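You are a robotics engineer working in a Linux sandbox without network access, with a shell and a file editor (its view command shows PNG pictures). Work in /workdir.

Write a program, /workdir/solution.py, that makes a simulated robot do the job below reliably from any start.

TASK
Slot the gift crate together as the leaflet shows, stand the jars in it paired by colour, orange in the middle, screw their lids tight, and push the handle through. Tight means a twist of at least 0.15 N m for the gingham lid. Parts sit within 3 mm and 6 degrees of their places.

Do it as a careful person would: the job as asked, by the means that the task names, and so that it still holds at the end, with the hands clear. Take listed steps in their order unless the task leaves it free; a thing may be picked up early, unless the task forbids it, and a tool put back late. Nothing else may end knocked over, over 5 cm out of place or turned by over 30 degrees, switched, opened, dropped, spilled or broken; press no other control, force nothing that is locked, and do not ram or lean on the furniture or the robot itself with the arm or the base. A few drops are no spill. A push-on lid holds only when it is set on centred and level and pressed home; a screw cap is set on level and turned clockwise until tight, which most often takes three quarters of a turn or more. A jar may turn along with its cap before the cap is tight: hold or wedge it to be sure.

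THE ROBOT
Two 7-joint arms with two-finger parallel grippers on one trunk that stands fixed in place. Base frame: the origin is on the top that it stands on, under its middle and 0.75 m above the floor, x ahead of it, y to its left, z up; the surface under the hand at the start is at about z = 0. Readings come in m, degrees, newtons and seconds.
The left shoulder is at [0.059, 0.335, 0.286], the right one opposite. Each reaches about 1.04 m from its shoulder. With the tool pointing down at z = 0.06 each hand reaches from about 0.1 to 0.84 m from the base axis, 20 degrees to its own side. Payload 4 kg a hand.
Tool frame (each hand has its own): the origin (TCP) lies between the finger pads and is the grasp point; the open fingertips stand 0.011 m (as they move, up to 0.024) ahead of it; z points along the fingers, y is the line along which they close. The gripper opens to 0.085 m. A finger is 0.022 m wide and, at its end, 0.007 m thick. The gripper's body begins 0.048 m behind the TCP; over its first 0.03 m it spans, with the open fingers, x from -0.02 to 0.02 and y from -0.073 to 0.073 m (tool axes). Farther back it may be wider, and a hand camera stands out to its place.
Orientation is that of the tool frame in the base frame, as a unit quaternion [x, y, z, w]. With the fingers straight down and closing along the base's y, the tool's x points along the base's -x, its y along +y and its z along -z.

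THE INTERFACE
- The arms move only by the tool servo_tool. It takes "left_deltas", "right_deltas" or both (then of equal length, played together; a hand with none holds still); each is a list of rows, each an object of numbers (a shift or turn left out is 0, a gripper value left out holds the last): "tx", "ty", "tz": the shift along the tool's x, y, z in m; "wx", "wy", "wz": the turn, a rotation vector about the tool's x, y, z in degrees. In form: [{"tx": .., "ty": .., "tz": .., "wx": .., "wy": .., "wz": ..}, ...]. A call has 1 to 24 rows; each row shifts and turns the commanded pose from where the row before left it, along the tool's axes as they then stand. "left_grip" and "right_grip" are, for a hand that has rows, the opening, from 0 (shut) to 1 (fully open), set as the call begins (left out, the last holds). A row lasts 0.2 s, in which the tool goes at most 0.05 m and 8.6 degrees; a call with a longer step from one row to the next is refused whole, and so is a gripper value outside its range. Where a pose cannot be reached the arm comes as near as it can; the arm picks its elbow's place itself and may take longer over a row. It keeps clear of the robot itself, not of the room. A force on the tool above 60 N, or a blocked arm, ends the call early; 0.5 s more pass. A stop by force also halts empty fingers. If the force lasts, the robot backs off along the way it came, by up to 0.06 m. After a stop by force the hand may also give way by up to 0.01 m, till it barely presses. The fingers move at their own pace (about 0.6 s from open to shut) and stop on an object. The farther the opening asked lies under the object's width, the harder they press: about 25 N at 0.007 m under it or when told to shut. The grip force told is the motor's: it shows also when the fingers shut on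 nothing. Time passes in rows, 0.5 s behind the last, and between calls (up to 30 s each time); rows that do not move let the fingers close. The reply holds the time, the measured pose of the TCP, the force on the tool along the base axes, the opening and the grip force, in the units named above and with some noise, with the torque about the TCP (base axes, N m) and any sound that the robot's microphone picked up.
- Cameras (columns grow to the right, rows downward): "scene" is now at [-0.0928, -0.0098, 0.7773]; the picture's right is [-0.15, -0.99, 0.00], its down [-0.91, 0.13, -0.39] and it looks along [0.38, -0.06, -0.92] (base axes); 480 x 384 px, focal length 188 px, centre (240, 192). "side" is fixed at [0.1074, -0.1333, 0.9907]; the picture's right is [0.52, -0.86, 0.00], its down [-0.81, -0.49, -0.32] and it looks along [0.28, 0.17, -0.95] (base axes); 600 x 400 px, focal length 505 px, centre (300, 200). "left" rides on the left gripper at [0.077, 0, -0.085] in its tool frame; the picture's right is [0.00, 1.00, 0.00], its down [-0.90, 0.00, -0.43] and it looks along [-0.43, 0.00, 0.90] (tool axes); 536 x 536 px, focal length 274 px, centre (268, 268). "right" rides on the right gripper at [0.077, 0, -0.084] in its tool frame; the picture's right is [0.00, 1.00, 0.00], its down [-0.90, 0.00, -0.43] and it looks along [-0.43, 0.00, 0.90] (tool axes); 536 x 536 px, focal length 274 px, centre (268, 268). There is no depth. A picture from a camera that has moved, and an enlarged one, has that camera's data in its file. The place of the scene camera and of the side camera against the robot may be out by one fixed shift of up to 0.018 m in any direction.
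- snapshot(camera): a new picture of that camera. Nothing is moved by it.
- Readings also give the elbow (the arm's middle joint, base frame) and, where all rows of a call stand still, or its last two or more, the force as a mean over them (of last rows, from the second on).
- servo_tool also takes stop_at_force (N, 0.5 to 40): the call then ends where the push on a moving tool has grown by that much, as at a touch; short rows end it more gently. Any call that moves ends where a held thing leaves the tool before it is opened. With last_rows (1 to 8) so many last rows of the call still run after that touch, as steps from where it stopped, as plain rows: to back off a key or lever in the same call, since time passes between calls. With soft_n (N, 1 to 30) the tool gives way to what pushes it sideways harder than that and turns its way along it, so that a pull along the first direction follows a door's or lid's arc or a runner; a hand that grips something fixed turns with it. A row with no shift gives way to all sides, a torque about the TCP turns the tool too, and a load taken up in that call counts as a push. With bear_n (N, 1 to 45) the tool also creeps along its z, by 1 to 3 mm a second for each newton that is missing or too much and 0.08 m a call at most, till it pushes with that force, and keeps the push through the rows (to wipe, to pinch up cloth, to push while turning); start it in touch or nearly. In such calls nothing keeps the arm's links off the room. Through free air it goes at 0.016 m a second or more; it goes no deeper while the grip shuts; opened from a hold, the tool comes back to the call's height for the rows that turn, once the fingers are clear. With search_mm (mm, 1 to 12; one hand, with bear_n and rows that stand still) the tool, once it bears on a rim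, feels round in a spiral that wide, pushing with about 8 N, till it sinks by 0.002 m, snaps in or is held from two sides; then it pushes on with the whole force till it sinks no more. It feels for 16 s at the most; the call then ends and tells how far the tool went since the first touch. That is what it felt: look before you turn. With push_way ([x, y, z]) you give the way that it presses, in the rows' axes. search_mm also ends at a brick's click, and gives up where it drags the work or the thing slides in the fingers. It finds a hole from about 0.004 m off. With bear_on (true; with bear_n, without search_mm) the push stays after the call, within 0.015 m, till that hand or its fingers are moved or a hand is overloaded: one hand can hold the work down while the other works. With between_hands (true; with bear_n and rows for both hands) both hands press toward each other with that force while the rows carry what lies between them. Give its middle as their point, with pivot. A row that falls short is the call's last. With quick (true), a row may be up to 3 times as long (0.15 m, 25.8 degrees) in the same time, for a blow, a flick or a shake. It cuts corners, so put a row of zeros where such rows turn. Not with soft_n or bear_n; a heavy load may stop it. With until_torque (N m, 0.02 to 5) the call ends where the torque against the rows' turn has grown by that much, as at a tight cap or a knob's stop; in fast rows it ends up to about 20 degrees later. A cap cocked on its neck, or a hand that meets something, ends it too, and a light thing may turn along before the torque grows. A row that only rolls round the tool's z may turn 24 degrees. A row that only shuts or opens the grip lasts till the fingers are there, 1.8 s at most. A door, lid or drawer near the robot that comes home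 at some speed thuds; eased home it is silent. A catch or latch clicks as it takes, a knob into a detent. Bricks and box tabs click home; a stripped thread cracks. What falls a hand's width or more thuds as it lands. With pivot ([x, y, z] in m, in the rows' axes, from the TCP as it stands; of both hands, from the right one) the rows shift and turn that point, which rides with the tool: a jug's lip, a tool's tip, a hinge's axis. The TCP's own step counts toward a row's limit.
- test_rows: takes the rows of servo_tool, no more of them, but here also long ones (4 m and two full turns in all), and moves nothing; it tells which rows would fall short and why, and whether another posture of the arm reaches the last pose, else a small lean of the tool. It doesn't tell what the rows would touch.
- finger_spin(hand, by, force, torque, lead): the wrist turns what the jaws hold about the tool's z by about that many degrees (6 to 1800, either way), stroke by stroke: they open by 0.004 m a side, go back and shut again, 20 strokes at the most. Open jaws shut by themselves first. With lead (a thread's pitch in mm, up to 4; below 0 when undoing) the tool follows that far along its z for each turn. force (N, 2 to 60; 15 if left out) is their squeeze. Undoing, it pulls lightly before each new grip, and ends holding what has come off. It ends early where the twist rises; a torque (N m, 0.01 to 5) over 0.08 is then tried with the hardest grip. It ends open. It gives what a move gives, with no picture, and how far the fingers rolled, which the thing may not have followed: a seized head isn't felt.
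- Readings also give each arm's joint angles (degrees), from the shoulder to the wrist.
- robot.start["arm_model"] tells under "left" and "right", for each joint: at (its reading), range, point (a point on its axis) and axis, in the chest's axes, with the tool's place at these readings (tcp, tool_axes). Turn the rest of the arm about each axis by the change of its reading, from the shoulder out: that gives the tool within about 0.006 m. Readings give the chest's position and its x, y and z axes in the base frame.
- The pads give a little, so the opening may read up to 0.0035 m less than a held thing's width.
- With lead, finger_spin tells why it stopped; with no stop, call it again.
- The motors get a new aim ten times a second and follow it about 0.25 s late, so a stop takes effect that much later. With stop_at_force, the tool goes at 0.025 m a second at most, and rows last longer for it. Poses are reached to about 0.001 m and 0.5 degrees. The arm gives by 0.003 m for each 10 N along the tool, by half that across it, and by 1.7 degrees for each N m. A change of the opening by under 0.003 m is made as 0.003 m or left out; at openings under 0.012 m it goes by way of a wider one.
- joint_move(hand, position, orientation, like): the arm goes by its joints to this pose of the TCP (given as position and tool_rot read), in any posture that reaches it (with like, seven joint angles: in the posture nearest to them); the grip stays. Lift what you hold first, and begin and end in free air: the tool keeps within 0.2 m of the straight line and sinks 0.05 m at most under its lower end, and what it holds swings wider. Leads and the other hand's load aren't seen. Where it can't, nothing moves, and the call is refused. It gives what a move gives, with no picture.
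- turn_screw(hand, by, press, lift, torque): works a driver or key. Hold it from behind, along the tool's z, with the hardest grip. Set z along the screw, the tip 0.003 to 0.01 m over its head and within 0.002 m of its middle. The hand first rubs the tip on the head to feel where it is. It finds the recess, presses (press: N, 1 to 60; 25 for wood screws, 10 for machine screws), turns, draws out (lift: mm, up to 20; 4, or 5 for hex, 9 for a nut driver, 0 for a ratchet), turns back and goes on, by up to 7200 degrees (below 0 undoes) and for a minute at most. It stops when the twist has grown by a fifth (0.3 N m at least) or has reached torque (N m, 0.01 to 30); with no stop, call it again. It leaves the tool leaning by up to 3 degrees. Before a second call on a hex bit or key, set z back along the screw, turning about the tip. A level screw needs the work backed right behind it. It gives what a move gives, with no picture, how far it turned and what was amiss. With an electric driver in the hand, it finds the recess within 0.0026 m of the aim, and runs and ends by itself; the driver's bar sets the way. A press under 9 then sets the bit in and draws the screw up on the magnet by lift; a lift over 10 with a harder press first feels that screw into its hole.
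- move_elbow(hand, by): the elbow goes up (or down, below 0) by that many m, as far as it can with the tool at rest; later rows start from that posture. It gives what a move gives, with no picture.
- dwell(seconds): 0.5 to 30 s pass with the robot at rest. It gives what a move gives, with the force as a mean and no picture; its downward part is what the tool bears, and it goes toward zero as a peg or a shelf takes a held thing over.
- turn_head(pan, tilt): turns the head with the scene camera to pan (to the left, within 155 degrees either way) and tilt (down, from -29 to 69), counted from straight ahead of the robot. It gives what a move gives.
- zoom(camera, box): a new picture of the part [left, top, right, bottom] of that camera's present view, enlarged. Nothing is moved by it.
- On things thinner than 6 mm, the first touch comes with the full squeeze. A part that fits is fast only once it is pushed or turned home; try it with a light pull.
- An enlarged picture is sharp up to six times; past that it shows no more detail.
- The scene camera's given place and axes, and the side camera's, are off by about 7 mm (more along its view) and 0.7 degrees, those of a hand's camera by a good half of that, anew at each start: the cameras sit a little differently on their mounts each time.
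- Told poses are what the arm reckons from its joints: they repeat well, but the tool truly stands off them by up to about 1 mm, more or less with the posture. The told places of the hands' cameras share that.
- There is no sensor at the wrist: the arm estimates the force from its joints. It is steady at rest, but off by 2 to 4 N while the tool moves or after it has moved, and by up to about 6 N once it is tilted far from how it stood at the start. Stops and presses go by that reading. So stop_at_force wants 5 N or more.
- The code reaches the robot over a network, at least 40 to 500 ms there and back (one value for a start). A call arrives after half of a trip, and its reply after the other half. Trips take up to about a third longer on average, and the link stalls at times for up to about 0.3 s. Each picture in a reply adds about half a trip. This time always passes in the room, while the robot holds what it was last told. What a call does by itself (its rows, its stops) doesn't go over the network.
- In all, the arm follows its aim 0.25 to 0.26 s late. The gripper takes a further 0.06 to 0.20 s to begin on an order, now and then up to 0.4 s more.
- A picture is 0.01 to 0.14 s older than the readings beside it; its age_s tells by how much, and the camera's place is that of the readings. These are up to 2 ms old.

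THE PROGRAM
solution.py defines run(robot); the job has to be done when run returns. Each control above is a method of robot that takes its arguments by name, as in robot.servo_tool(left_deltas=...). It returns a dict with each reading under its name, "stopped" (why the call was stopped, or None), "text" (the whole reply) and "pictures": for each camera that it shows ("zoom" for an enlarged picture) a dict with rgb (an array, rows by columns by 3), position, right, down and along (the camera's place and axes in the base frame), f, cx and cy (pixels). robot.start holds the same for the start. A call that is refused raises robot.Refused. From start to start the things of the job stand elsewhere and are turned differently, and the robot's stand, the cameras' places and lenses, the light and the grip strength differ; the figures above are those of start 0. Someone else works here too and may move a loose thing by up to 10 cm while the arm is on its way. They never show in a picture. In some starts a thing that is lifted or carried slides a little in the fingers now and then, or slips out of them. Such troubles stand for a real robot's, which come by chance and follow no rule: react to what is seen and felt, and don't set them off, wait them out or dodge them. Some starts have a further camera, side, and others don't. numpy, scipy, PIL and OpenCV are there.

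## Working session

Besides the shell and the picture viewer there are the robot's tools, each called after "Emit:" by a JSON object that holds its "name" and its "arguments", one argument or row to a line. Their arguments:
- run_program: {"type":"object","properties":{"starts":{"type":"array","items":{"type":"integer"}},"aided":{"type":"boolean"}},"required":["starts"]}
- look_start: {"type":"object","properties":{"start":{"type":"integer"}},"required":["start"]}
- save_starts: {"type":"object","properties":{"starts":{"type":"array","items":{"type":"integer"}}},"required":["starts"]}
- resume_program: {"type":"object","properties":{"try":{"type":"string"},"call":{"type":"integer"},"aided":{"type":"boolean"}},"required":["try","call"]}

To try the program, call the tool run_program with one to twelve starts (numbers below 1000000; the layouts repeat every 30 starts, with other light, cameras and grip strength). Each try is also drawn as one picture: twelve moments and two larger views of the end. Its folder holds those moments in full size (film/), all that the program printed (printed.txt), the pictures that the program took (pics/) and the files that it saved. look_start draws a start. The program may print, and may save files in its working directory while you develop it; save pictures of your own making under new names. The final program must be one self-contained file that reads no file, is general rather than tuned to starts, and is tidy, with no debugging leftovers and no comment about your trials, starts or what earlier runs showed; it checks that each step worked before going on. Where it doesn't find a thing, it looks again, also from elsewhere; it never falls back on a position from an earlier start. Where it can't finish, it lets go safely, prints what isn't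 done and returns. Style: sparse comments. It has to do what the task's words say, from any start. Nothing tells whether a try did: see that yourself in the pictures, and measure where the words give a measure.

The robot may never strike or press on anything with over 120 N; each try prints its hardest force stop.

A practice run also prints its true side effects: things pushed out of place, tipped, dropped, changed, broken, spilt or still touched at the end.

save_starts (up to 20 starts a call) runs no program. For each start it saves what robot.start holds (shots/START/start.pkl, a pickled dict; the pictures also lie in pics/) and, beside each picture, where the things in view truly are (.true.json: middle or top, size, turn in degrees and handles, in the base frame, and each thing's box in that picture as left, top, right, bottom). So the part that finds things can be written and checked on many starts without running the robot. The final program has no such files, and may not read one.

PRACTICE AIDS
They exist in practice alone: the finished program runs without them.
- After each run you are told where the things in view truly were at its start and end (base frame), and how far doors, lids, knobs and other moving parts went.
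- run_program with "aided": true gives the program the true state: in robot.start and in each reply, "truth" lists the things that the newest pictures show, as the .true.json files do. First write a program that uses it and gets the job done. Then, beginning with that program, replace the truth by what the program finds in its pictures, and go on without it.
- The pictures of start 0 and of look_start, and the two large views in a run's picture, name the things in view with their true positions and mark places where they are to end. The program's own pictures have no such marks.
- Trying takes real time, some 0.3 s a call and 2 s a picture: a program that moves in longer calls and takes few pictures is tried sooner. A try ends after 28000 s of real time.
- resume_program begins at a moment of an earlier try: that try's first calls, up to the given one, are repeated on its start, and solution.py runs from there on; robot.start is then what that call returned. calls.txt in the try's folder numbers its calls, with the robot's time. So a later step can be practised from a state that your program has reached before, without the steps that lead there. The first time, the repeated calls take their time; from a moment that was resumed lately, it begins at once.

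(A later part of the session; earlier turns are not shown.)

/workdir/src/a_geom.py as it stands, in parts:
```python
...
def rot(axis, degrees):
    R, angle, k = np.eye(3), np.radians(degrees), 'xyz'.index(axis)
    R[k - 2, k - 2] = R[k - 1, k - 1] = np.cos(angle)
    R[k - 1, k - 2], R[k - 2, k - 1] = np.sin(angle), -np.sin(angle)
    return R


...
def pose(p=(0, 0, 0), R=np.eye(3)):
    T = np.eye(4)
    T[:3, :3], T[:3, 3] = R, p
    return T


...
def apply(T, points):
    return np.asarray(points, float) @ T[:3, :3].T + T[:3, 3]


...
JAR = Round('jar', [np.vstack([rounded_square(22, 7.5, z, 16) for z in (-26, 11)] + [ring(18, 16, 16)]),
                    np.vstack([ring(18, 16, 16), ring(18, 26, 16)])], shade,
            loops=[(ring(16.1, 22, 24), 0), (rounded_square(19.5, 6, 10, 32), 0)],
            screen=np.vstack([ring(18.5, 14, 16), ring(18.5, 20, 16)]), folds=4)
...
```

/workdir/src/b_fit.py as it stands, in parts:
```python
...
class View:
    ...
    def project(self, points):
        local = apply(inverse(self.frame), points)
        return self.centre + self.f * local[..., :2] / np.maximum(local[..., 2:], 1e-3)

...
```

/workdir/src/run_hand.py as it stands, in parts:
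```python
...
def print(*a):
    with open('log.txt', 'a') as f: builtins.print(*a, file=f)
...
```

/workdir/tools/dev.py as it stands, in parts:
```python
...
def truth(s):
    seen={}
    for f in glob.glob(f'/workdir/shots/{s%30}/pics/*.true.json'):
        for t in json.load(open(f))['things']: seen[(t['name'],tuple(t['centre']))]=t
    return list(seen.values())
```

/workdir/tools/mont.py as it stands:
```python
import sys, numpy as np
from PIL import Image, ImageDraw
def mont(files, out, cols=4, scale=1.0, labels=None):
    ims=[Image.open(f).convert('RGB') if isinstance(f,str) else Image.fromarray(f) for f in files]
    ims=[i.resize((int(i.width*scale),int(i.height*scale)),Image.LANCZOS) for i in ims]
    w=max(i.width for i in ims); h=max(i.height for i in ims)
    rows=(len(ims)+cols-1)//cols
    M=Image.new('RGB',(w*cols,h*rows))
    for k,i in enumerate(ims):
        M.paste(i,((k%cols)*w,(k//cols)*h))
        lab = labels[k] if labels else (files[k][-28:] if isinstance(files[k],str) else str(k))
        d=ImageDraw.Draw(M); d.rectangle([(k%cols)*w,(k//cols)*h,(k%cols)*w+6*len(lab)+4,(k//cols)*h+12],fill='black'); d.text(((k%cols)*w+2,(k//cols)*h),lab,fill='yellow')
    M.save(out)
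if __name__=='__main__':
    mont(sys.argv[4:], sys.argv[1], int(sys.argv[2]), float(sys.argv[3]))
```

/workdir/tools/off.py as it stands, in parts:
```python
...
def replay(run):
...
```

```bash
cd /workdir; cut -c1-230 runs/016_start4/log.txt | head -130
```

```text
14 31 calibrated left 0.9594 [ 0.3404 -0.0002  0.0151] [ 0.001  -0.0006 -0.0084]
35 74 calibrated right 0.9536 [0.3415 0.0001 0.0155] [ 0.0005 -0.0013 -0.0016]
45 94 stock ((end None [0.349 0.22  0.072] 0.91) (end None [0.293 0.22  0.072] 0.89) (side None [0.516 0.27  0.028] 0.91) (side None [0.464 0.27  0.028] 0.9) (handle None [0.516 0.    0.024] 0.82) (long divider None [0.409 0.27  0
45 94 === step 0 end real 72
45 94 plan end 1.571 (left [ 0.3485  0.2199  0.1339 90.0241  0.0431 -0.0403] 0.022)
49 129 seen end err [ 0.6  0.  -0. ] true [0.348 0.22  0.072] yaw 90.0/-90.0 tilt 0.1/0
49 129 plan end 1.571 (left [ 0.3487  0.2201  0.1337 89.9972  0.0835  0.0312] 0.022)
52 133 seen end err [ 0.6  0.  -0.3] true [0.348 0.22  0.072] yaw 90.0/-90.0 tilt 0.1/0
52 133 plan end 1.571 (left [ 0.3486  0.2201  0.1334 89.994   0.1091  0.0035] 0.022)
56 141 grip end 0.008 0.008
61 148 held before end err [0.4 0.1 0.2] true [ 0.342 -0.084  0.141] yaw 0.1/-180.0 tilt 0.1/0
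61 148 held 0.87 end err [0.5 0.  0. ] true [ 0.342 -0.084  0.141] yaw 0.1/-180.0 tilt 0.1/0
61 148 crate 0.9417 [340.7  -0.1  -0.2] y0.06
64 151 held before end err [ 0.  -0.1 -0.5] true [ 0.341 -0.084  0.102] yaw 0.1/-180.0 tilt 0.1/0
64 151 held 0.87 end err [-0.1 -0.2  0.2] true [ 0.341 -0.084  0.102] yaw 0.1/-180.0 tilt 0.2/0
64 151 crate 0.9665 [340.8   0.2  -0.2] y0.13
66 156 lowered 0 0 0.0006858
66 156 lowered end err [ 0.7 -0.5  0.3] true [ 0.341 -0.084  0.073] yaw 0.1/-180.0 tilt 0.2/0
67 157 off left (0.003103 0.2972)
68 159 off left (0.002293 0)
70 160 crate 0.9562 [341.1  -0.2   0. ] y0.33
70 160 placed 0.77 end err [0.5 0.  1. ] true [ 0.341 -0.084  0.073] yaw 0.1/-180.0 tilt 0.6/0
70 160 placed [-0.0977  0.284   0.9971] (0.001041 0.6189)
70 160 === step 1 end real 98
70 160 plan end 0.3118 (left [ 0.2925  0.2202  0.1335 89.9784  0.1472  0.023 ] 0.022)
73 166 seen end err [ 0.6  0.  -0.4] true [0.292 0.22  0.072] yaw 90.0/-90.0 tilt 0.1/0
73 166 plan end 0.3118 (left [ 0.2926  0.2202  0.1334 89.9916  0.1141  0.012 ] 0.022)
76 170 seen end err [ 0.6  0.  -0.3] true [0.292 0.22  0.072] yaw 90.0/-90.0 tilt 0.1/0
76 170 plan end 0.3117 (left [ 0.2926  0.2201  0.1334 89.9944  0.0698  0.0222] 0.022)
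80 178 grip end 0.008 0.008
85 185 held before end err [ 0.8  0.3 -0.5] true [0.339 0.083 0.142] yaw 0.6/-179.0 tilt 0.2/0
85 185 held 0.87 end err [ 0.8  0.2 -0.5] true [0.339 0.083 0.142] yaw 0.7/-179.0 tilt 0.2/0
85 185 crate 0.9471 [341.6  -0.4   0. ] y0.25
88 189 held before end err [ 0.4  0.2 -0.3] true [0.34  0.083 0.102] yaw 0.2/-180.0 tilt 0.2/0
88 189 held 0.86 end err [0.3 0.3 0.3] true [0.34  0.083 0.102] yaw 0.2/-180.0 tilt 0.1/0
88 189 crate 0.9364 [341.4  -0.1  -0.2] y0.23
90 193   .. stopped in row 8 (left hand): the force on the tool changed by as much as was asked; the commanded pose now lies on the row's line, as far along as the tool got 
90 193 lowered 0 0 0.0005787
90 193 lowered end err [ 0.8 -0.7  0.2] true [0.34  0.084 0.073] yaw 0.2/-180.0 tilt 0.1/0
94 197 crate 0.9266 [341.6  -0.4   0.1] y0.16
94 197 placed 0.80 end err [ 0.4 -0.6  1.5] true [0.34  0.084 0.073] yaw 0.1/-180.0 tilt 0.4/0
94 197 placed [-0.982  -0.1982  1.3059] (0.001646 0.4431)
94 197 === step 2 side real 118
94 197 plan side 0.008859 (left [ 0.5157  0.2698  0.0498 90.0055 -0.0009 -0.1041] 0.022)
97 204 seen side err [ 0.9  0.1 -0. ] true [0.515 0.27  0.028] yaw 90.1/-90.0 tilt 0.3/0
97 204 plan side 0.009346 (left [ 0.5159  0.2702  0.0497 90.056   0.3178  0.0718] 0.022)
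100 208 seen side err [ 0.7 -0.2 -1.1] true [0.515 0.27  0.028] yaw 90.0/-90.0 tilt 0.3/0
100 208 plan side 0.009222 (left [ 0.5156  0.2699  0.0486 90.0433  0.2139 -0.1903] 0.022)
102 210 off left (0.00181 0.3257)
104 215 grip side 0.008 0.008
109 224 held before side err [0.6 0.1 0. ] true [ 0.286 -0.001  0.131] yaw 90.3/-90.0 tilt 0.3/0
109 224 held 0.85 side err [0.7 0.4 0. ] true [ 0.286 -0.001  0.131] yaw 90.3/-90.0 tilt 0.3/0
109 224 crate 0.8931 [341.   -0.2  -0.2] y0.30
112 230 held before side err [ 0.1 -0.  -0.6] true [ 0.286 -0.001  0.091] yaw 90.3/-90.0 tilt 0.5/0
112 230 held 0.85 side err [ 0.1 -0.  -0.6] true [ 0.286 -0.001  0.091] yaw 90.3/-90.0 tilt 0.6/0
112 230 crate 0.8704 [341.2  -0.4  -0.2] y0.24
114 235 lowered 0 0 -0.0002619
114 235 lowered side err [ 0.5 -0.5 -0.3] true [ 0.285 -0.001  0.04 ] yaw 90.3/-90.0 tilt 0.4/0
115 237 off left (0.002273 0.2929)
116 239 off left (0.001959 0)
118 240 crate 0.8355 [341.2  -0.6  -0.1] y0.31
118 240 placed 0.82 side err [ 0.7 -0.8  0.7] true [ 0.285 -0.001  0.04 ] yaw 90.3/-90.0 tilt 0.6/0
118 240 placed [ 0.4141 -0.8659  0.7144] (0.001196 0.5955)
118 240 === step 3 side real 143
118 240 plan side 0.006804 (left [ 0.4641  0.2702  0.0499 90.0783  0.2389  0.6447] 0.022)
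121 246 seen side err [0.7 0.1 0.1] true [0.463 0.27  0.028] yaw 90.0/-90.0 tilt 0.4/0
121 246 plan side 0.005072 (left [ 0.4638  0.2702  0.0498 90.0465  0.3337  0.148 ] 0.022)
124 250 seen side err [ 0.7 -0.  -0.1] true [0.463 0.27  0.028] yaw 90.0/-90.0 tilt 0.2/0
124 250 plan side 0.004656 (left [ 0.4637  0.27    0.0497 90.0427  0.2241  0.0393] 0.022)
128 257 grip side 0.008 0.008
133 264 held before side err [ 0.8  0.4 -0.1] true [ 0.397 -0.001  0.13 ] yaw 90.3/-90.0 tilt 0.4/0
133 264 held 0.85 side err [0.9 0.5 0.1] true [ 0.397 -0.001  0.13 ] yaw 90.3/-90.0 tilt 0.5/0
133 264 crate 0.8776 [341.2  -0.2  -0.8] y0.34
136 271 held before side err [ 1.  -0.5  0.5] true [0.396 0.    0.089] yaw 90.3/-90.0 tilt 0.2/1
136 271 held 0.85 side err [ 1.  -0.5  0.5] true [0.396 0.    0.089] yaw 90.4/-90.0 tilt 0.3/1
136 271 crate 0.8509 [341.3  -0.5  -0.5] y0.36
138 276   .. stopped in row 12 (left hand): the force on the tool changed by as much as was asked; the commanded pose now lies on the row's line, as far along as the tool go 
138 276 lowered 0 0 0.0009119
138 276 lowered side err [-0.4  0.2  0.2] true [ 0.397 -0.001  0.04 ] yaw 90.3/-90.0 tilt 0.2/0
142 280 crate 0.8839 [341.4  -0.5  -0.4] y0.20
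142 280 placed 0.82 side err [0.1 0.  1.4] true [ 0.397 -0.001  0.04 ] yaw 90.4/-90.0 tilt 1.0/0
142 280 placed [-0.4358 -0.5549  2.0069] (0.002127 1.216)
142 280 === step 4 long divider real 167
142 280 plan long divider 1.899 (left [  0.409    0.2754   0.0515 269.8503  11.9775  -0.6413] 0.022)
145 286 seen long divider err [0.9 0.1 0.1] true [0.408 0.27  0.024] yaw 90.1/-90.0 tilt 0.5/0
145 286 plan long divider 1.858 (left [  0.4091   0.2759   0.0516 269.9734  11.6505  -0.3873] 0.022)
148 290 seen long divider err [ 0.7  0.1 -1.1] true [0.408 0.27  0.024] yaw 90.0/-90.0 tilt 0.2/0
148 290 plan long divider 1.879 (left [  0.4087   0.2758   0.0504 270.0447  11.8281  -0.0063] 0.022)
152 298 grip long divider 0.008 0.008
158 309 held before long divider err [ 0.9 -0.3 -0.8] true [ 0.341 -0.001  0.128] yaw -54.9/125.0 tilt 0.0/0
158 309 held 0.76 long divider err [ 0.8 -0.1  0.3] true [ 0.341 -0.001  0.128] yaw -54.8/125.0 tilt 0.1/0
158 309 crate 0.9164 [341.2  -0.6  -0.6] y0.31
161 312 held before long divider err [ 0.7  0.3 -0. ] true [ 0.341 -0.001  0.087] yaw -54.8/125.0 tilt 0.1/0
161 312 held 0.70 long divider err [0.7 0.3 0. ] true [ 0.341 -0.001  0.087] yaw -54.8/125.0 tilt 0.2/0
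161 312 crate 0.895 [341.4  -0.7  -0.6] y0.35
163 320   .. stopped in row 23 (left hand): the force on the tool changed by as much as was asked; the commanded pose now lies on the row's line, as far along as the tool go 
163 320 lowered 0 0 0.001047
163 320 lowered long divider err [ 0.6 -0.6  0.5] true [ 0.341 -0.001  0.036] yaw -89.4/91.0 tilt 0.1/0
167 324 crate 0.8682 [341.4  -0.8  -0.6] y0.32
167 324 placed 0.81 long divider err [ 0.1 -0.5  0.4] true [ 0.342 -0.001  0.036] yaw -89.4/91.0 tilt 0.6/0
167 324 placed [ 0.6284 -0.6732  1.0549] (0.0014 0.6509)
167 324 === step 5 short divider real 192
167 324 plan short divider 10.15 (right [  0.4554  -0.0993   0.0519 -89.9232  11.9133   0.2047] 0.022)
170 333 off left (0.003468 0.5239)
172 337 seen short divider err [ 0.7 -0.3  0.2] true [ 0.455 -0.07   0.024] yaw 90.2/-90.0 tilt 1.2/0
172 337 plan short divider 9.978 (right [  0.4551  -0.0358   0.0528 -90.1496 -23.0991   0.925 ] 0.022)
175 344 seen short divider err [0.6 0.1 0.2] true [ 0.455 -0.07   0.024] yaw 90.0/-90.0 tilt 1.3/0
175 344 plan short divider 9.955 (right [  0.4553  -0.1045   0.0528 -89.6349  23.0045   0.8504] 0.022)
178 350 seen short divider err [ 0.7 -0.1 -0.2] true [ 0.455 -0.07   0.024] yaw 90.1/-90.0 tilt 1.1/0
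178 350 plan short divider 9.973 (right [  0.4554  -0.1047   0.0524 -89.6475  23.0857   0.6587] 0.022)
182 359 grip short divider 0.008 0.008
187 369 held before short divider err [1.5 0.9 0.3] true [ 0.34  -0.03   0.126] yaw 0.5/-180.0 tilt 0.2/2
187 369 held 0.81 short divider err [2.4 1.4 1.3] true [ 0.34  -0.03   0.126] yaw 0.3/-180.0 tilt 1.4/2
187 369 crate 0.8459 [342.6   0.3   0.9] y0.29
190 372 held before short divider err [2.2 1.1 1.2] true [ 0.341 -0.029  0.086] yaw 0.3/-180.0 tilt 0.3/1
190 372 held 0.81 short divider err [2.  1.2 1.2] true [ 0.341 -0.029  0.086] yaw 0.2/-180.0 tilt 0.9/1
190 372 crate 0.8042 [342.8   0.1   0.4] y0.21
192 378 lowered 0 0 -0.0003395
192 378 lowered short divider err [0.9 1.3 0.1] true [ 0.341 -0.029  0.036] yaw 0.6/-179.0 tilt 0.3/0
193 379 off right (0.002359 0.7115)
196 382 crate 0.8664 [342.6   0.4   0.6] y0.27
196 382 placed 0.82 short divider err [2.1 1.2 0.4] true [ 0.341 -0.029  0.036] yaw 0.7/-179.0 tilt 0.6/0
196 382 placed [ 0.1359 -0.24   -0.2981] (0.0004061 1.04)
196 382 === step 6 short divider real 231
196 382 plan short divider 10.05 (left [  0.4561   0.035    0.053   90.1408 -23.7674  -0.3007] 0.022)
200 395 off left (0.001935 0.5468)
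201 395 seen short divider err [ 0.6 -0.1  0.2] true [0.455 0.07  0.024] yaw 90.0/-90.0 tilt 0.5/0
201 395 plan short divider 10.1 (left [ 0.4558  0.1049  0.0523 90.2402 23.9629  0.4983] 0.022)
204 402 seen short divider err [ 0.6 -0.1  0. ] true [0.455 0.07  0.024] yaw 90.0/-90.0 tilt 0.4/0
204 402 plan short divider 10.05 (left [ 0.4558  0.1048  0.0522 90.135  23.7885  0.3645] 0.022)
```

```bash
cd /workdir; cut -c1-200 runs/016_start4/log.txt | sed -n 131,260p
```

```text
208 411 grip short divider 0.008 0.008
213 421 held before short divider err [0.7 0.5 0.7] true [0.343 0.029 0.126] yaw -179.9/0.0 tilt 0.2/1
213 421 held 0.81 short divider err [0.7 0.5 1. ] true [0.343 0.029 0.126] yaw 179.9/0.0 tilt 1.2/1
213 421 crate 0.8981 [341.3  -1.    0.5] y0.27
216 424 held before short divider err [0.8 0.3 1. ] true [0.341 0.028 0.086] yaw -179.9/0.0 tilt 0.5/1
216 424 held 0.81 short divider err [0.8 0.3 0.8] true [0.341 0.028 0.086] yaw 180.0/0.0 tilt 1.5/1
216 424 crate 0.877 [340.9  -0.7   0.6] y0.32
218 429 lowered 0 0 -0.0006541
218 429 lowered short divider err [-0.2 -0.5 -0.2] true [0.34  0.028 0.036] yaw 179.9/0.0 tilt 0.6/1
220 432 off left (0.001924 0.4288)
222 433 crate 0.8397 [341.   -0.5   0.5] y0.30
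222 433 placed 0.82 short divider err [0.9 0.7 0.3] true [0.34  0.027 0.036] yaw -179.9/0.0 tilt 0.7/0
222 433 placed [-0.1138 -0.0012 -0.0272] (0.000117 0.5311)
222 433 === step 7 cherry jar real 263
222 433 plan jar 3.601 (right [  0.5139  -0.17     0.0749 -76.5405  -1.4375  -0.1601] 0.05)
225 442 off left (0.001735 0.3633)
226 446 off right (0.003199 0.7667)
227 446 seen jar err [-2.  -0.6  8.2] true [ 0.513 -0.17   0.035] yaw -0.2/-90.0 tilt 2.4/0
227 446 plan jar 3.619 (right [  0.5124  -0.1697   0.0829 -75.1209  -0.6791  -2.2762] 0.05)
230 450 seen jar err [-0.7 -0.4  6.8] true [ 0.513 -0.17   0.035] yaw -1.0/-90.0 tilt 0.8/0
230 450 plan jar 3.594 (right [  0.5118  -0.17     0.0816 -75.9635  -0.6579   0.5244] 0.05)
234 459 grip jar 0.0352 0.036
239 465 held before jar err [0.  0.7 7.2] true [0.369 0.044 0.144] yaw 0.7/-89.0 tilt 0.3/1
239 465 held 0.79 jar err [-1.2  3.1  6.1] true [0.369 0.044 0.144] yaw 2.5/-89.0 tilt 0.2/1
239 465 crate 0.8908 [340.7  -0.4   0.7] y0.35
242 469 held before jar err [-0.9  3.   6.4] true [0.369 0.042 0.105] yaw 0.7/-90.0 tilt 0.5/1
242 469 held 0.79 jar err [-0.9  3.   6.6] true [0.369 0.042 0.105] yaw 0.8/-90.0 tilt 0.7/1
242 469 crate 0.8941 [340.7  -0.1   0.7] y0.37
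244 475   .. stopped in row 16 (right hand): the force on the tool changed by as much as was asked; the commanded pose now lies on the row's line, as far along as the tool g 
244 475 lowered 0 0 0.006237
244 475 lowered jar err [-1.   2.3  6.6] true [0.369 0.053 0.047] yaw 0.8/-91.0 tilt 0.7/1
247 479 held before jar err [-0.1  3.6  6.9] true [0.368 0.042 0.104] yaw 0.8/-90.0 tilt 0.7/1
247 479 held 0.76 jar err [-0.1  3.8  6.2] true [0.368 0.042 0.104] yaw 0.7/-90.0 tilt 0.4/1
247 479 crate 0.8728 [340.8   0.    0.7] y0.38
249 485   .. stopped in row 16 (right hand): the force on the tool changed by as much as was asked; the commanded pose now lies on the row's line, as far along as the tool g 
249 485 lowered 0 0 0.005854
249 485 lowered jar err [-0.9  2.2  6.2] true [0.369 0.054 0.047] yaw 0.7/-90.0 tilt 0.3/1
252 488 held before jar err [-0.8  3.6  5.4] true [0.369 0.042 0.106] yaw 0.7/-90.0 tilt 0.3/1
252 488 held 0.79 jar err [-0.9  3.8  6. ] true [0.369 0.042 0.106] yaw 1.1/-90.0 tilt 0.5/1
252 488 crate 0.8637 [340.9  -0.2   0.8] y0.38
254 494   .. stopped in row 16 (right hand): the force on the tool changed by as much as was asked; the commanded pose now lies on the row's line, as far along as the tool g 
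254 494 lowered 1.5 0 0.006386
254 494 lowered jar err [-0.6  2.6  6.8] true [0.37  0.053 0.047] yaw 0.6/-91.0 tilt 0.6/1
257 498 held before jar err [-0.3  3.2  7. ] true [0.37  0.043 0.104] yaw 0.6/-91.0 tilt 0.5/1
257 498 held 0.74 jar err [-0.3  3.4  6.1] true [0.37  0.043 0.104] yaw 1.5/-91.0 tilt 0.9/1
257 498 crate 0.8306 [341.1  -0.    1.2] y0.33
259 504   .. stopped in row 17 (right hand): the force on the tool changed by as much as was asked; the commanded pose now lies on the row's line, as far along as the tool g 
259 504 lowered -1.5 0 0.005186
259 504 lowered jar err [-1.1  3.5  5. ] true [0.368 0.053 0.048] yaw 0.6/-92.0 tilt 0.1/2
262 507 held before jar err [-0.7  4.3  5.9] true [0.368 0.042 0.106] yaw 0.6/-92.0 tilt 0.3/2
262 507 held 0.79 jar err [-0.8  4.5  6.1] true [0.368 0.042 0.106] yaw 0.8/-92.0 tilt 0.4/2
262 507 crate 0.8623 [340.9   0.2   1.1] y0.32
264 514   .. stopped in row 17 (right hand): the force on the tool changed by as much as was asked; the commanded pose now lies on the row's line, as far along as the tool g 
264 514 lowered 0 1.5 0.005477
264 514 lowered jar err [-1.2  3.6  5.2] true [0.37  0.054 0.048] yaw 0.8/-92.0 tilt 0.2/2
267 517 held before jar err [-0.7  3.4  5.2] true [0.37  0.044 0.106] yaw 0.8/-92.0 tilt 0.1/2
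267 517 held 0.78 jar err [-0.7  3.4  5.1] true [0.37  0.044 0.106] yaw 0.7/-92.0 tilt 0.1/2
267 517 crate 0.845 [341.1  -0.1   0.9] y0.31
269 523   .. stopped in row 17 (right hand): the force on the tool changed by as much as was asked; the commanded pose now lies on the row's line, as far along as the tool g 
269 523 lowered 0 -1.5 0.005398
269 523 lowered jar err [-1.2  2.8  4.9] true [0.37  0.053 0.048] yaw 0.7/-92.0 tilt 0.2/2
272 527 held before jar err [-0.3  3.8  6.1] true [0.37  0.041 0.106] yaw 0.7/-92.0 tilt 0.1/2
272 527 held 0.74 jar err [-0.3  3.9  6. ] true [0.37  0.041 0.106] yaw 0.7/-92.0 tilt 0.3/2
272 527 crate 0.7993 [341.1  -0.1   1.1] y0.29
272 527 TROUBLE the jar catches
277 533 held before jar err [-0.3  4.2  5.9] true [0.37  0.042 0.146] yaw 0.7/-92.0 tilt 0.3/2
277 533 held 0.78 jar err [-0.2  3.6  6. ] true [0.37  0.042 0.146] yaw -0.9/-92.0 tilt 1.0/2
277 533 crate 0.8111 [341.3  -0.3   1.1] y0.33
280 536 held before jar err [-1.   3.5  5.5] true [0.371 0.043 0.106] yaw 0.4/-90.0 tilt 0.3/1
280 536 held 0.76 jar err [-1.1  3.7  6.3] true [0.371 0.043 0.106] yaw 0.5/-90.0 tilt 0.1/1
280 536 crate 0.7711 [341.1  -0.    0.8] y0.32
282 543   .. stopped in row 16 (right hand): the force on the tool changed by as much as was asked; the commanded pose now lies on the row's line, as far along as the tool g 
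282 543 lowered 0 0 0.006327
282 543 lowered jar err [-1.   2.5  6.7] true [0.37  0.055 0.047] yaw 0.4/-90.0 tilt 0.4/0
285 546 held before jar err [-1.1  3.7  6.1] true [0.371 0.043 0.105] yaw 0.5/-90.0 tilt 0.3/0
285 546 held 0.82 jar err [-1.   3.7  6. ] true [0.371 0.043 0.105] yaw 0.8/-90.0 tilt 0.3/0
285 546 crate 0.785 [341.    0.    0.9] y0.30
287 552   .. stopped in row 17 (right hand): the force on the tool changed by as much as was asked; the commanded pose now lies on the row's line, as far along as the tool g 
287 552 lowered 0 0 0.006105
287 552 lowered jar err [-1.3  3.   6.6] true [0.371 0.055 0.047] yaw 0.8/-90.0 tilt 0.4/0
290 556 held before jar err [-1.1  3.6  7. ] true [0.372 0.044 0.105] yaw 0.8/-90.0 tilt 0.3/0
290 556 held 0.79 jar err [-1.2  3.7  6.8] true [0.372 0.044 0.105] yaw 1.2/-90.0 tilt 0.7/0
290 556 crate 0.7826 [341.1   0.1   1.2] y0.30
292 562   .. stopped in row 16 (right hand): the force on the tool changed by as much as was asked; the commanded pose now lies on the row's line, as far along as the tool g 
292 562 lowered 1.5 0 0.005653
292 562 lowered jar err [-0.9  3.2  6.4] true [0.372 0.056 0.047] yaw 0.8/-91.0 tilt 0.7/0
295 565 held before jar err [-0.2  3.3  6.5] true [0.373 0.045 0.105] yaw 0.8/-91.0 tilt 0.6/0
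295 565 held 0.80 jar err [-0.2  3.3  6.8] true [0.373 0.045 0.105] yaw 0.8/-91.0 tilt 0.1/0
295 565 crate 0.7945 [342.4   0.2   1.1] y-0.07
297 571   .. stopped in row 16 (right hand): the force on the tool changed by as much as was asked; the commanded pose now lies on the row's line, as far along as the tool g 
297 571 lowered -1.5 0 0.005933
297 571 lowered jar err [-1.2  2.5  6.7] true [0.372 0.057 0.047] yaw 0.3/-91.0 tilt 0.7/0
300 575 held before jar err [-0.9  3.5  6.5] true [0.373 0.045 0.105] yaw 0.3/-91.0 tilt 0.6/0
300 575 held 0.77 jar err [-1.   3.5  5.8] true [0.373 0.045 0.105] yaw -0.6/-91.0 tilt 1.3/0
300 575 crate 0.7756 [342.4   0.3   1.1] y-0.07
302 581   .. stopped in row 16 (right hand): the force on the tool changed by as much as was asked; the commanded pose now lies on the row's line, as far along as the tool g 
302 581 lowered 0 1.5 0.005294
302 581 lowered jar err [-1.5  2.8  6. ] true [0.374 0.058 0.047] yaw 0.3/-90.0 tilt 0.5/1
305 584 held before jar err [-0.9  3.5  6.4] true [0.375 0.047 0.105] yaw 0.3/-90.0 tilt 0.3/1
305 584 held 0.75 jar err [-0.9  3.6  6.3] true [0.375 0.047 0.105] yaw 0.4/-90.0 tilt 0.5/1
305 584 crate 0.7791 [343.4   0.7   1.2] y-0.46
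307 590   .. stopped in row 16 (right hand): the force on the tool changed by as much as was asked; the commanded pose now lies on the row's line, as far along as the tool g 
307 590 lowered 0 -1.5 0.005135
307 590 lowered jar err [-1.2  2.8  6. ] true [0.375 0.056 0.047] yaw -0.0/-90.0 tilt 0.5/1
310 594 held before jar err [-0.6  3.4  5.9] true [0.375 0.044 0.106] yaw -0.0/-90.0 tilt 0.4/1
310 594 held 0.78 jar err [-0.6  3.4  6.7] true [0.375 0.044 0.106] yaw 0.4/-90.0 tilt 0.5/1
310 594 crate 0.7706 [344.2   0.9   1.2] y-0.79
310 594 TROUBLE the jar catches
315 600 held before jar err [-1.   3.5  6.6] true [0.376 0.045 0.145] yaw -0.3/-91.0 tilt 0.5/0
315 600 held 0.79 jar err [-1.   3.7  6.7] true [0.376 0.045 0.145] yaw -0.9/-91.0 tilt 0.7/0
315 600 crate 0.7898 [344.2   0.5   1.2] y-0.82
318 604 held before jar err [-1.5  3.5  6.8] true [0.377 0.045 0.105] yaw -0.4/-91.0 tilt 0.4/0
318 604 held 0.80 jar err [-1.5  3.7  7.3] true [0.377 0.045 0.105] yaw -0.7/-91.0 tilt 0.1/0
318 604 crate 0.7595 [344.    0.7   1.2] y-0.78
320 610   .. stopped in row 16 (right hand): the force on the tool changed by as much as was asked; the commanded pose now lies on the row's line, as far along as the tool g 
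320 610 lowered 0 0 0.00653
320 610 lowered jar err [-1.1  3.1  7.3] true [0.375 0.057 0.047] yaw -0.4/-90.0 tilt 0.6/0
323 613 held before jar err [-0.2  3.6  7.7] true [0.375 0.045 0.104] yaw -0.2/-90.0 tilt 0.6/0
323 613 held 0.79 jar err [-0.2  3.4  7.5] true [0.375 0.045 0.104] yaw -0.1/-90.0 tilt 0.3/0
323 613 crate 0.7631 [344.5   0.9   1.2] y-0.80
325 619   .. stopped in row 16 (right hand): the force on the tool changed by as much as was asked; the commanded pose now lies on the row's line, as far along as the tool g 
325 619 lowered 0 0 0.006263
325 619 lowered jar err [-0.7  3.3  7.1] true [0.375 0.057 0.047] yaw -0.2/-90.0 tilt 0.3/0
328 623 held before jar err [-0.9  3.3  7.7] true [0.376 0.046 0.104] yaw -0.1/-90.0 tilt 0.3/0
328 623 held 0.79 jar err [-0.9  3.4  7.6] true [0.376 0.046 0.104] yaw 0.5/-90.0 tilt 0.5/0
328 623 crate 0.7581 [344.3   0.9   1.3] y-0.79
330 629   .. stopped in row 17 (right hand): the force on the tool changed by as much as was asked; the commanded pose now lies on the row's line, as far along as the tool g 
330 629 lowered 1.5 0 0.006147
330 629 lowered jar err [-1.4  2.9  6.9] true [0.376 0.057 0.047] yaw -0.5/-91.0 tilt 0.6/0
333 632 held before jar err [-0.9  4.   6.9] true [0.376 0.045 0.105] yaw -0.4/-91.0 tilt 0.5/0
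```

View /workdir/runs/016_start4/film.png

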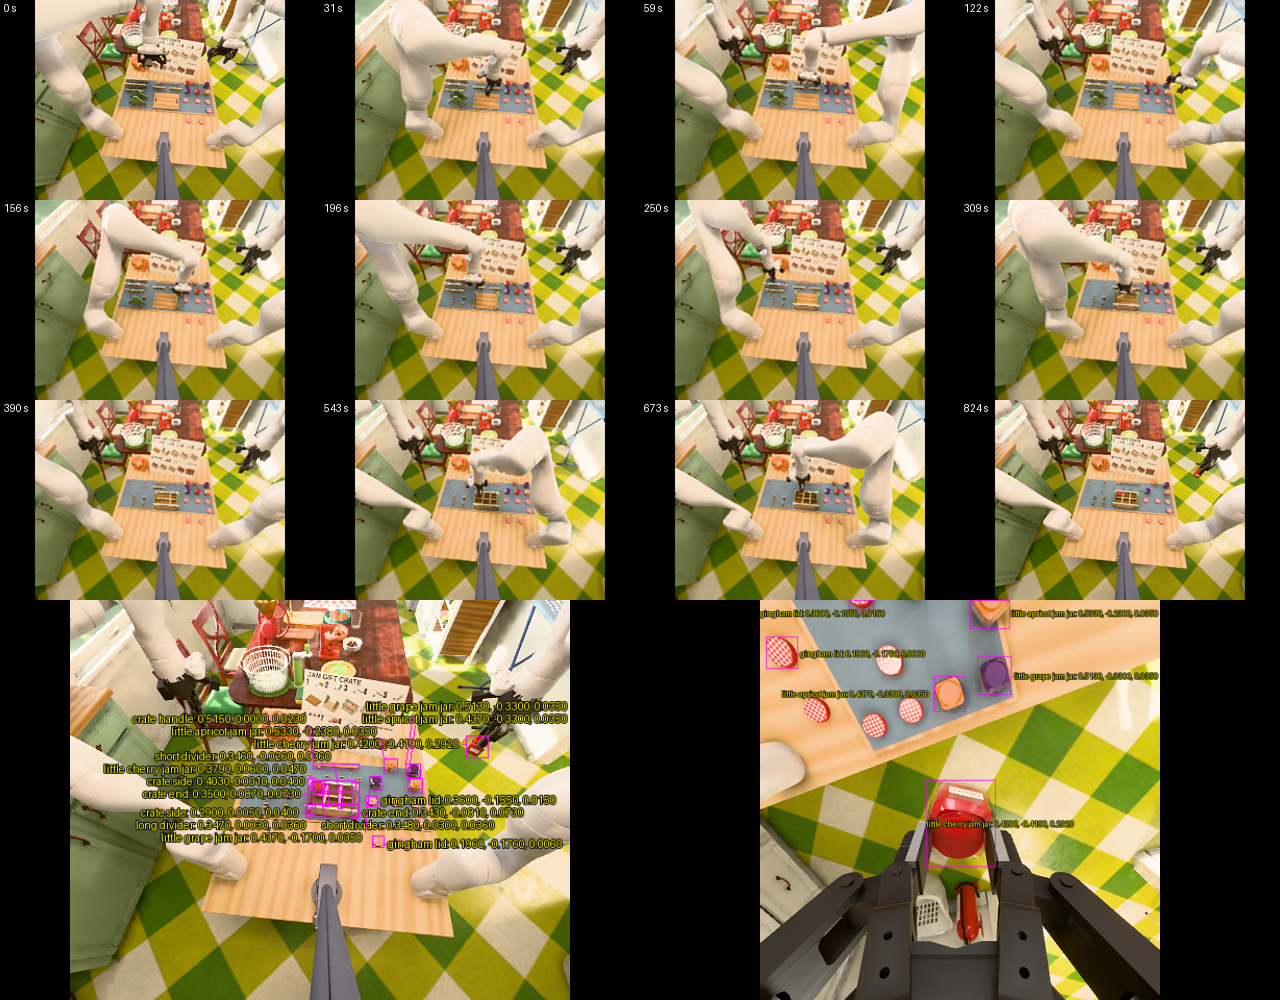

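```bash
cd /workdir; cat tools/dev.py; cat > tools/t2.py <<'E'
from off import *
V=replay('runs/016_start4')
ims=[]
for v in V:
    if v.call in (227,230,239,242):
        tr=[t for t in v.info['truth'] if 'jar' in t['name']]
        tgt=np.array([0.513,-0.17,0.035]) if v.call<235 else v.tool[:3,3]
        t=min(tr,key=lambda t:np.linalg.norm(t['centre']-tgt))
        T=pose(t['centre'],rot('z',t['yaw']))
        c=v.project(T[:3,3]).astype(int); k=4; r=70
        im=cv2.resize(v.rgb[c[1]-r:c[1]+r,c[0]-r:c[0]+r].astype(np.uint8),None,fx=k,fy=k,interpolation=cv2.INTER_CUBIC)
        for pts,s in JAR.loops:
            for p in v.project(apply(T,pts)): cv2.circle(im,tuple(((p-c+r+0.5)*k).astype(int)),2,(0,255,255),-1)
        for p in v.project(apply(T,JAR.corners)): cv2.circle(im,tuple(((p-c+r+0.5)*k).astype(int)),1,(0,255,0),-1)
        ims.append(im)
im=np.vstack([np.hstack(ims[:2]),np.hstack(ims[2:])])
cv2.imwrite('v/m.png',im[...,::-1])
E
python3 tools/t2.py
```

```text
import sys, glob, json, pickle, os, re
sys.path.insert(0,'/workdir/tools')
import numpy as np, cv2
from util import load, save
from mont import mont
np.set_printoptions(precision=4, suppress=True, linewidth=170)
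for f in sorted(glob.glob('/workdir/src/[a-c]_*.py')):
    exec(compile(open(f).read(), f, 'exec'))
def start_mount(run, hand):
    s=int(run.split('start')[-1].strip('/'))
    pic=load(f'{run}/pics/000_{hand}')
    d=pickle.load(open(f'/workdir/shots/{s%30}/start.pkl','rb'))
    tool=pose(d[hand+'_position'],Rotation.from_quat(d[hand+'_tool_rot']).as_matrix())
    pic=load(f'/workdir/shots/{s%30}/pics/000_{hand}')
    v=View(pic,Mount(),tool,0.085)
    return inverse(tool)@v.told
def load_views(run, hand, mount=None, opening=0.085):
    mount=mount or Mount(); M=start_mount(run,hand); out=[]
    for f in sorted(glob.glob(f'{run}/pics/*_{hand}.png'))[1:]:
        v=View(load(f),mount,None,opening); v.tool=v.told@inverse(M); v.file=f; out.append(v)
    return out
def draw(view, items, scale=2, reach=2.0, crop=None, others=()):
    im=cv2.resize(view.rgb.astype(np.uint8),None,fx=scale,fy=scale,interpolation=cv2.INTER_CUBIC)
    S=lambda u:tuple(np.round(((u+0.5)*scale-0.5)*16).astype(int))
    allp=[]
    for model,T in items:
        P,H,_,_=model.edges(view,T)
        if not len(P): continue
        k=view.sees(P,others)
        for p,h in zip(P[k],H[k]):
            cv2.line(im,S(view.project(p-h)),S(view.project(p+h)),(0,255,0),1,cv2.LINE_AA,4)
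        allp.append(view.project(P))
    if crop and allp:
        u=(np.vstack(allp)*scale); c=np.clip((u.min(0)+u.max(0))/2,crop/2,np.array(im.shape[1::-1])-crop/2).astype(int)
        im=im[c[1]-crop//2:c[1]+crop//2,c[0]-crop//2:c[0]+crop//2]
    return im
def draw_solid(im, view, solid, T, scale=2, col=(0,255,255)):
    for p in solid.pieces:
        P=apply(T,p)
        if (apply(inverse(view.frame),P)[:,2]<0.005).any(): continue
        h=cv2.convexHull(((view.project(P)+0.5)*scale-0.5).astype(np.float32))
        cv2.polylines(im,[np.round(h*16).astype(np.int32)],True,col,1,cv2.LINE_AA,4)
    return im
def truth(s):
    seen={}
    for f in glob.glob(f'/workdir/shots/{s%30}/pics/*.true.json'):
        for t in json.load(open(f))['things']: seen[(t['name'],tuple(t['centre']))]=t
    return list(seen.values())
```

View /workdir/v/m.png

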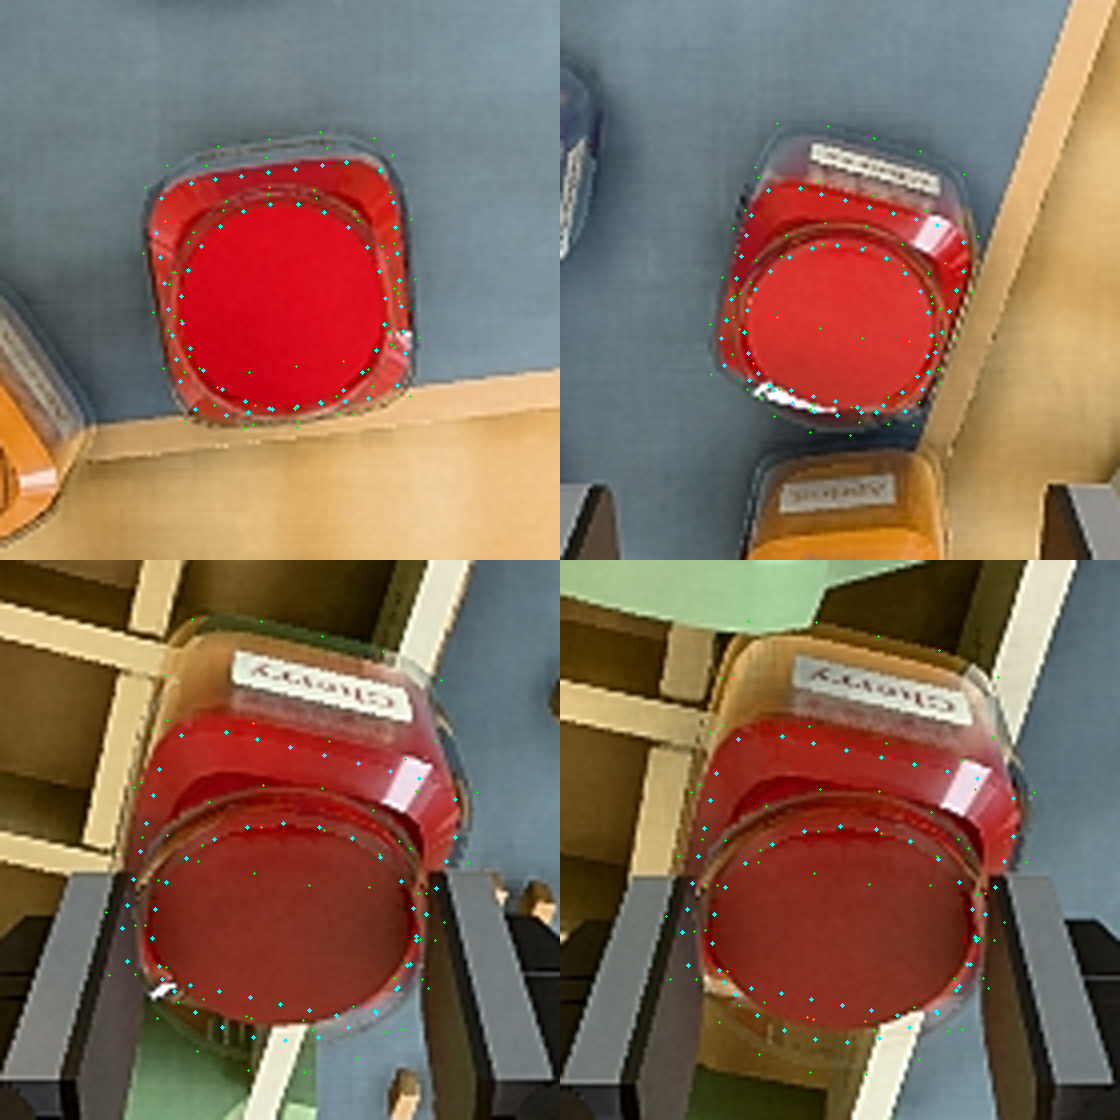

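```bash
cd /workdir; python3 - <<'E'
import sys; sys.path.insert(0,'tools')
from dev import *
for s in range(30):
    T=truth(s)
    j=[(t['name'].split()[1][:2],*np.round(t['centre'],3),t['yaw'],t.get('tilt')) for t in T if 'jar' in t['name'] and (abs(t['centre'][2]-0.035)>0.0006 or t.get('tilt',0))]
    l=[(*np.round(t['centre'],3),t.get('tilt')) for t in T if 'lid' in t['name'] and t.get('tilt',0)]
    if j or l: print(s,[tuple(map(str,x)) for x in j],'L',[tuple(map(str,x)) for x in l])
print(T[0])
E
```

```text
1 [('gr', '0.57', '-0.338', '0.031', '-118.0', '14')] L []
2 [('ap', '0.612', '-0.32', '0.026', '-132.0', '0')] L []
6 [('ap', '0.608', '-0.316', '0.026', '179.0', '0')] L []
7 [('gr', '0.577', '-0.329', '0.03', '-165.0', '14')] L [('0.242', '-0.194', '0.012', '19')]
11 [] L [('0.238', '-0.185', '0.011', '16')]
13 [('gr', '0.616', '-0.339', '0.026', '-100.0', '0')] L [('0.244', '-0.169', '0.013', '21')]
14 [('gr', '0.497', '-0.323', '0.026', '175.0', '0')] L []
17 [] L [('0.246', '-0.143', '0.013', '23')]
19 [('ap', '0.611', '-0.316', '0.026', '110.0', '0')] L []
20 [('gr', '0.64', '-0.323', '0.026', '-41.0', '0')] L []
22 [('gr', '0.603', '-0.328', '0.026', '-75.0', '0')] L []
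{'name': 'crate end', 'centre': [0.348, 0.22, 0.072], 'size': [0.14, 0.008, 0.126], 'yaw': -90.0, 'tilt': 0, 'foot_top_z': [0.009, 0.135], 'box': [274, 116, 411, 131]}
```

```bash
cd /workdir; cat > tools/t2.py <<'E'
from off import *
V=replay('runs/016_start4')
ims=[]
for v in V:
    for t in v.info['truth'] or []:
        if 'jar' in t['name'] and v.call in (227,230,242) or 'jar' in t['name'] and v.call>380:
            d=np.linalg.norm(v.eye-t['centre']); c=v.project(np.array(t['centre'])).astype(int)
            if d<0.26 and (c>60).all() and (c<476).all(): print(v.call,t['name'],round(d,3),c,t['centre'],t['yaw'],t['tilt'])
E
python3 tools/t2.py;  cut -c1-200 runs/016_start4/log.txt | sed -n '/slipped/,$p' | head -50
```

```text
227 little cherry jam jar 0.199 [268 196] [0.513, -0.17, 0.035] -90.0 0
227 little cherry jam jar 0.217 [120  85] [0.437, -0.25, 0.035] -90.0 0
227 little apricot jam jar 0.216 [181 234] [0.533, -0.238, 0.035] -67.0 0
227 little grape jam jar 0.2 [252  65] [0.437, -0.17, 0.035] -90.0 0
230 little cherry jam jar 0.209 [268 249] [0.513, -0.17, 0.035] -90.0 0
230 little cherry jam jar 0.258 [159 309] [0.437, -0.25, 0.035] -90.0 0
230 little apricot jam jar 0.246 [269 324] [0.533, -0.238, 0.035] -67.0 0
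230 little grape jam jar 0.218 [168 223] [0.437, -0.17, 0.035] -90.0 0
242 little cherry jam jar 0.154 [265 289] [0.369, 0.042, 0.105] -90.0 1
383 little cherry jam jar 0.206 [258 190] [0.437, -0.25, 0.035] -90.0 0
383 little apricot jam jar 0.242 [282 301] [0.533, -0.238, 0.035] -67.0 0
383 little apricot jam jar 0.224 [149 199] [0.437, -0.33, 0.035] -90.0 0
383 little grape jam jar 0.247 [172 288] [0.513, -0.33, 0.035] -90.0 0
383 little grape jam jar 0.218 [370 182] [0.437, -0.17, 0.035] -90.0 0
386 little cherry jam jar 0.21 [268 250] [0.437, -0.25, 0.035] -90.0 0
386 little apricot jam jar 0.234 [391 267] [0.533, -0.238, 0.035] -67.0 0
386 little apricot jam jar 0.248 [244 333] [0.437, -0.33, 0.035] -90.0 0
386 little grape jam jar 0.199 [300 139] [0.437, -0.17, 0.035] -90.0 0
397 little cherry jam jar 0.211 [270 203] [0.428, -0.252, 0.035] -90.0 0
397 little apricot jam jar 0.223 [375 181] [0.437, -0.33, 0.035] -90.0 0
397 little grape jam jar 0.225 [159 201] [0.437, -0.17, 0.035] -90.0 0
400 little cherry jam jar 0.21 [273 251] [0.428, -0.252, 0.035] -90.0 0
400 little apricot jam jar 0.23 [133 232] [0.533, -0.238, 0.035] -67.0 0
400 little apricot jam jar 0.197 [293 139] [0.437, -0.33, 0.035] -90.0 0
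400 little grape jam jar 0.207 [177 103] [0.513, -0.33, 0.035] -90.0 0
400 little grape jam jar 0.249 [237 333] [0.437, -0.17, 0.035] -90.0 0
410 little cherry jam jar 0.237 [275 222] [0.379, 0.059, 0.047] -92.0 0
410 little cherry jam jar 0.15 [265 298] [0.374, 0.046, 0.147] 89.0 5
413 little cherry jam jar 0.198 [271 237] [0.379, 0.059, 0.047] -92.0 0
413 little cherry jam jar 0.15 [265 299] [0.378, 0.045, 0.107] 86.0 4
418 little cherry jam jar 0.2 [270 236] [0.379, 0.059, 0.047] -92.0 0
418 little cherry jam jar 0.15 [265 298] [0.378, 0.046, 0.109] 86.0 4
423 little cherry jam jar 0.198 [271 237] [0.379, 0.06, 0.047] -92.0 0
423 little cherry jam jar 0.15 [265 297] [0.378, 0.046, 0.106] 87.0 2
428 little cherry jam jar 0.197 [269 239] [0.379, 0.06, 0.047] -92.0 0
428 little cherry jam jar 0.15 [265 298] [0.379, 0.046, 0.105] 88.0 1
433 little cherry jam jar 0.197 [273 240] [0.379, 0.06, 0.047] -92.0 0
433 little cherry jam jar 0.15 [264 299] [0.376, 0.046, 0.105] 88.0 1
438 little cherry jam jar 0.197 [271 240] [0.379, 0.06, 0.047] -92.0 0
438 little cherry jam jar 0.15 [265 298] [0.378, 0.047, 0.105] 88.0 1
443 little cherry jam jar 0.196 [271 237] [0.379, 0.06, 0.047] -92.0 0
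443 little cherry jam jar 0.15 [265 297] [0.378, 0.045, 0.105] 89.0 1
378 715 TROUBLE the jar slipped out
379 716   .. stopped in row 2 (right hand): the held thing left the tool; the commanded pose is now the measured one 
380 718 plan jar 3.989 (right [  0.4358  -0.2501   0.0795 -74.121    5.3208   6.7277] 0.05)
383 723 seen jar err [-1.9  0.5  9.6] true [ 0.437 -0.25   0.035] yaw 0.1/-90.0 tilt 2.6/0
383 723 plan jar 3.65 (right [  0.4363  -0.2509   0.0843 -74.9774   2.3904  -1.1012] 0.05)
386 728 seen jar err [-1.8  0.4  9.1] true [ 0.437 -0.25   0.035] yaw -0.0/-90.0 tilt 2.5/0
386 728 plan jar 3.648 (right [  0.4365  -0.2507   0.0838 -75.0619   2.1012  -1.4237] 0.05)
388 731 off right (0.001637 0.2755)
390 736 off right (0.001912 0.155)
390 736 grip jar 0 0.036
391 738 off right (0.002317 0.1341)
392 740 off right (0.001603 0.4435)
392 740 TROUBLE the jar was not gripped
394 743 plan jar 3.648 (right [   0.4365   -0.2507    0.0838 -255.0619   -2.1012    1.4237] 0.05)
397 748 seen jar err [ 4.3 -0.4  9.5] true [ 0.428 -0.252  0.035] yaw 0.6/-90.0 tilt 2.5/0
397 748 plan jar 3.647 (right [   0.4311   -0.2513    0.0842 -254.4462    2.1382   -1.3206] 0.05)
400 754 seen jar err [ 2.8 -1.4  1.8] true [ 0.428 -0.252  0.035] yaw -0.0/-90.0 tilt 3.5/0
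400 754 plan jar 3.677 (right [   0.4299   -0.2511    0.0765 -255.0536    3.4583   -0.4001] 0.05)
404 763 grip jar 0.0356 0.036
410 774 held before jar err [-0.2  2.2  2.8] true [0.374 0.046 0.147] yaw 179.1/89.0 tilt 0.8/5
410 774 held 0.65 jar err [-0.9  3.   3.7] true [0.374 0.046 0.147] yaw -178.9/89.0 tilt 1.1/5
410 774 crate 0.8124 [347.2   3.    1.4] y-2.14
413 778 held before jar err [-1.   3.2  3.2] true [0.378 0.045 0.107] yaw 177.9/86.0 tilt 0.6/4
413 778 held 0.64 jar err [-1.2  3.6  3.5] true [0.378 0.045 0.107] yaw 178.6/86.0 tilt 0.3/4
413 778 crate 0.7998 [347.    3.5   1.1] y-2.07
415 782   .. stopped in row 5 (right hand): the force on the tool changed by as much as was asked; the commanded pose now lies on the row's line, as far along as the tool go 
415 782 lowered 0 0 0.05591
415 782 lowered jar err [-1.5  3.1  3.7] true [0.378 0.057 0.1  ] yaw 178.1/86.0 tilt 0.4/3
418 785 held before jar err [-1.   3.5  3.4] true [0.378 0.046 0.109] yaw 178.2/86.0 tilt 0.9/4
418 785 held 0.73 jar err [-1.1  3.9  5.7] true [0.378 0.046 0.109] yaw 176.4/86.0 tilt 2.0/4
418 785 crate 0.7733 [347.2   3.7   1.3] y-2.09
420 789   .. stopped in row 6 (right hand): the force on the tool changed by as much as was asked; the commanded pose now lies on the row's line, as far along as the tool go 
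420 789 lowered 0 0 0.05759
420 789 lowered jar err [-1.1  3.2  5.6] true [0.378 0.058 0.1  ] yaw 177.9/88.0 tilt 0.9/2
423 791 held before jar err [-1.2  3.4  6.4] true [0.378 0.046 0.106] yaw 177.8/87.0 tilt 1.0/2
423 791 held 0.77 jar err [-1.1  3.6  7.5] true [0.378 0.046 0.106] yaw 177.7/87.0 tilt 1.6/2
423 791 crate 0.7926 [347.    3.8   1.1] y-2.09
425 795   .. stopped in row 5 (right hand): the force on the tool changed by as much as was asked; the commanded pose now lies on the row's line, as far along as the tool go 
425 795 lowered 1.5 0 0.05876
425 795 lowered jar err [-1.1  3.5  7.6] true [0.38  0.057 0.099] yaw 177.7/88.0 tilt 0.6/1
428 797 held before jar err [-0.9  4.1  7.4] true [0.379 0.046 0.105] yaw 177.7/88.0 tilt 0.7/1
428 797 held 0.77 jar err [-0.9  4.2  7.5] true [0.379 0.046 0.105] yaw 177.0/88.0 tilt 0.5/1
428 797 crate 0.7785 [347.    3.8   1.5] y-2.10
430 801   .. stopped in row 6 (right hand): the force on the tool changed by as much as was asked; the commanded pose now lies on the row's line, as far along as the tool go 
430 801 lowered -1.5 0 0.05844
430 801 lowered jar err [-1.4  3.6  7.6] true [0.377 0.057 0.099] yaw 177.9/88.0 tilt 0.7/1
433 804 held before jar err [-0.8  4.4  7.3] true [0.376 0.046 0.105] yaw 177.9/88.0 tilt 0.8/1
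433 804 held 0.75 jar err [-0.8  4.5  7.4] true [0.376 0.046 0.105] yaw 178.2/88.0 tilt 0.6/1
433 804 crate 0.7792 [346.9   3.7   0.9] y-2.07
435 808   .. stopped in row 5 (right hand): the force on the tool changed by as much as was asked; the commanded pose now lies on the row's line, as far along as the tool go 
```

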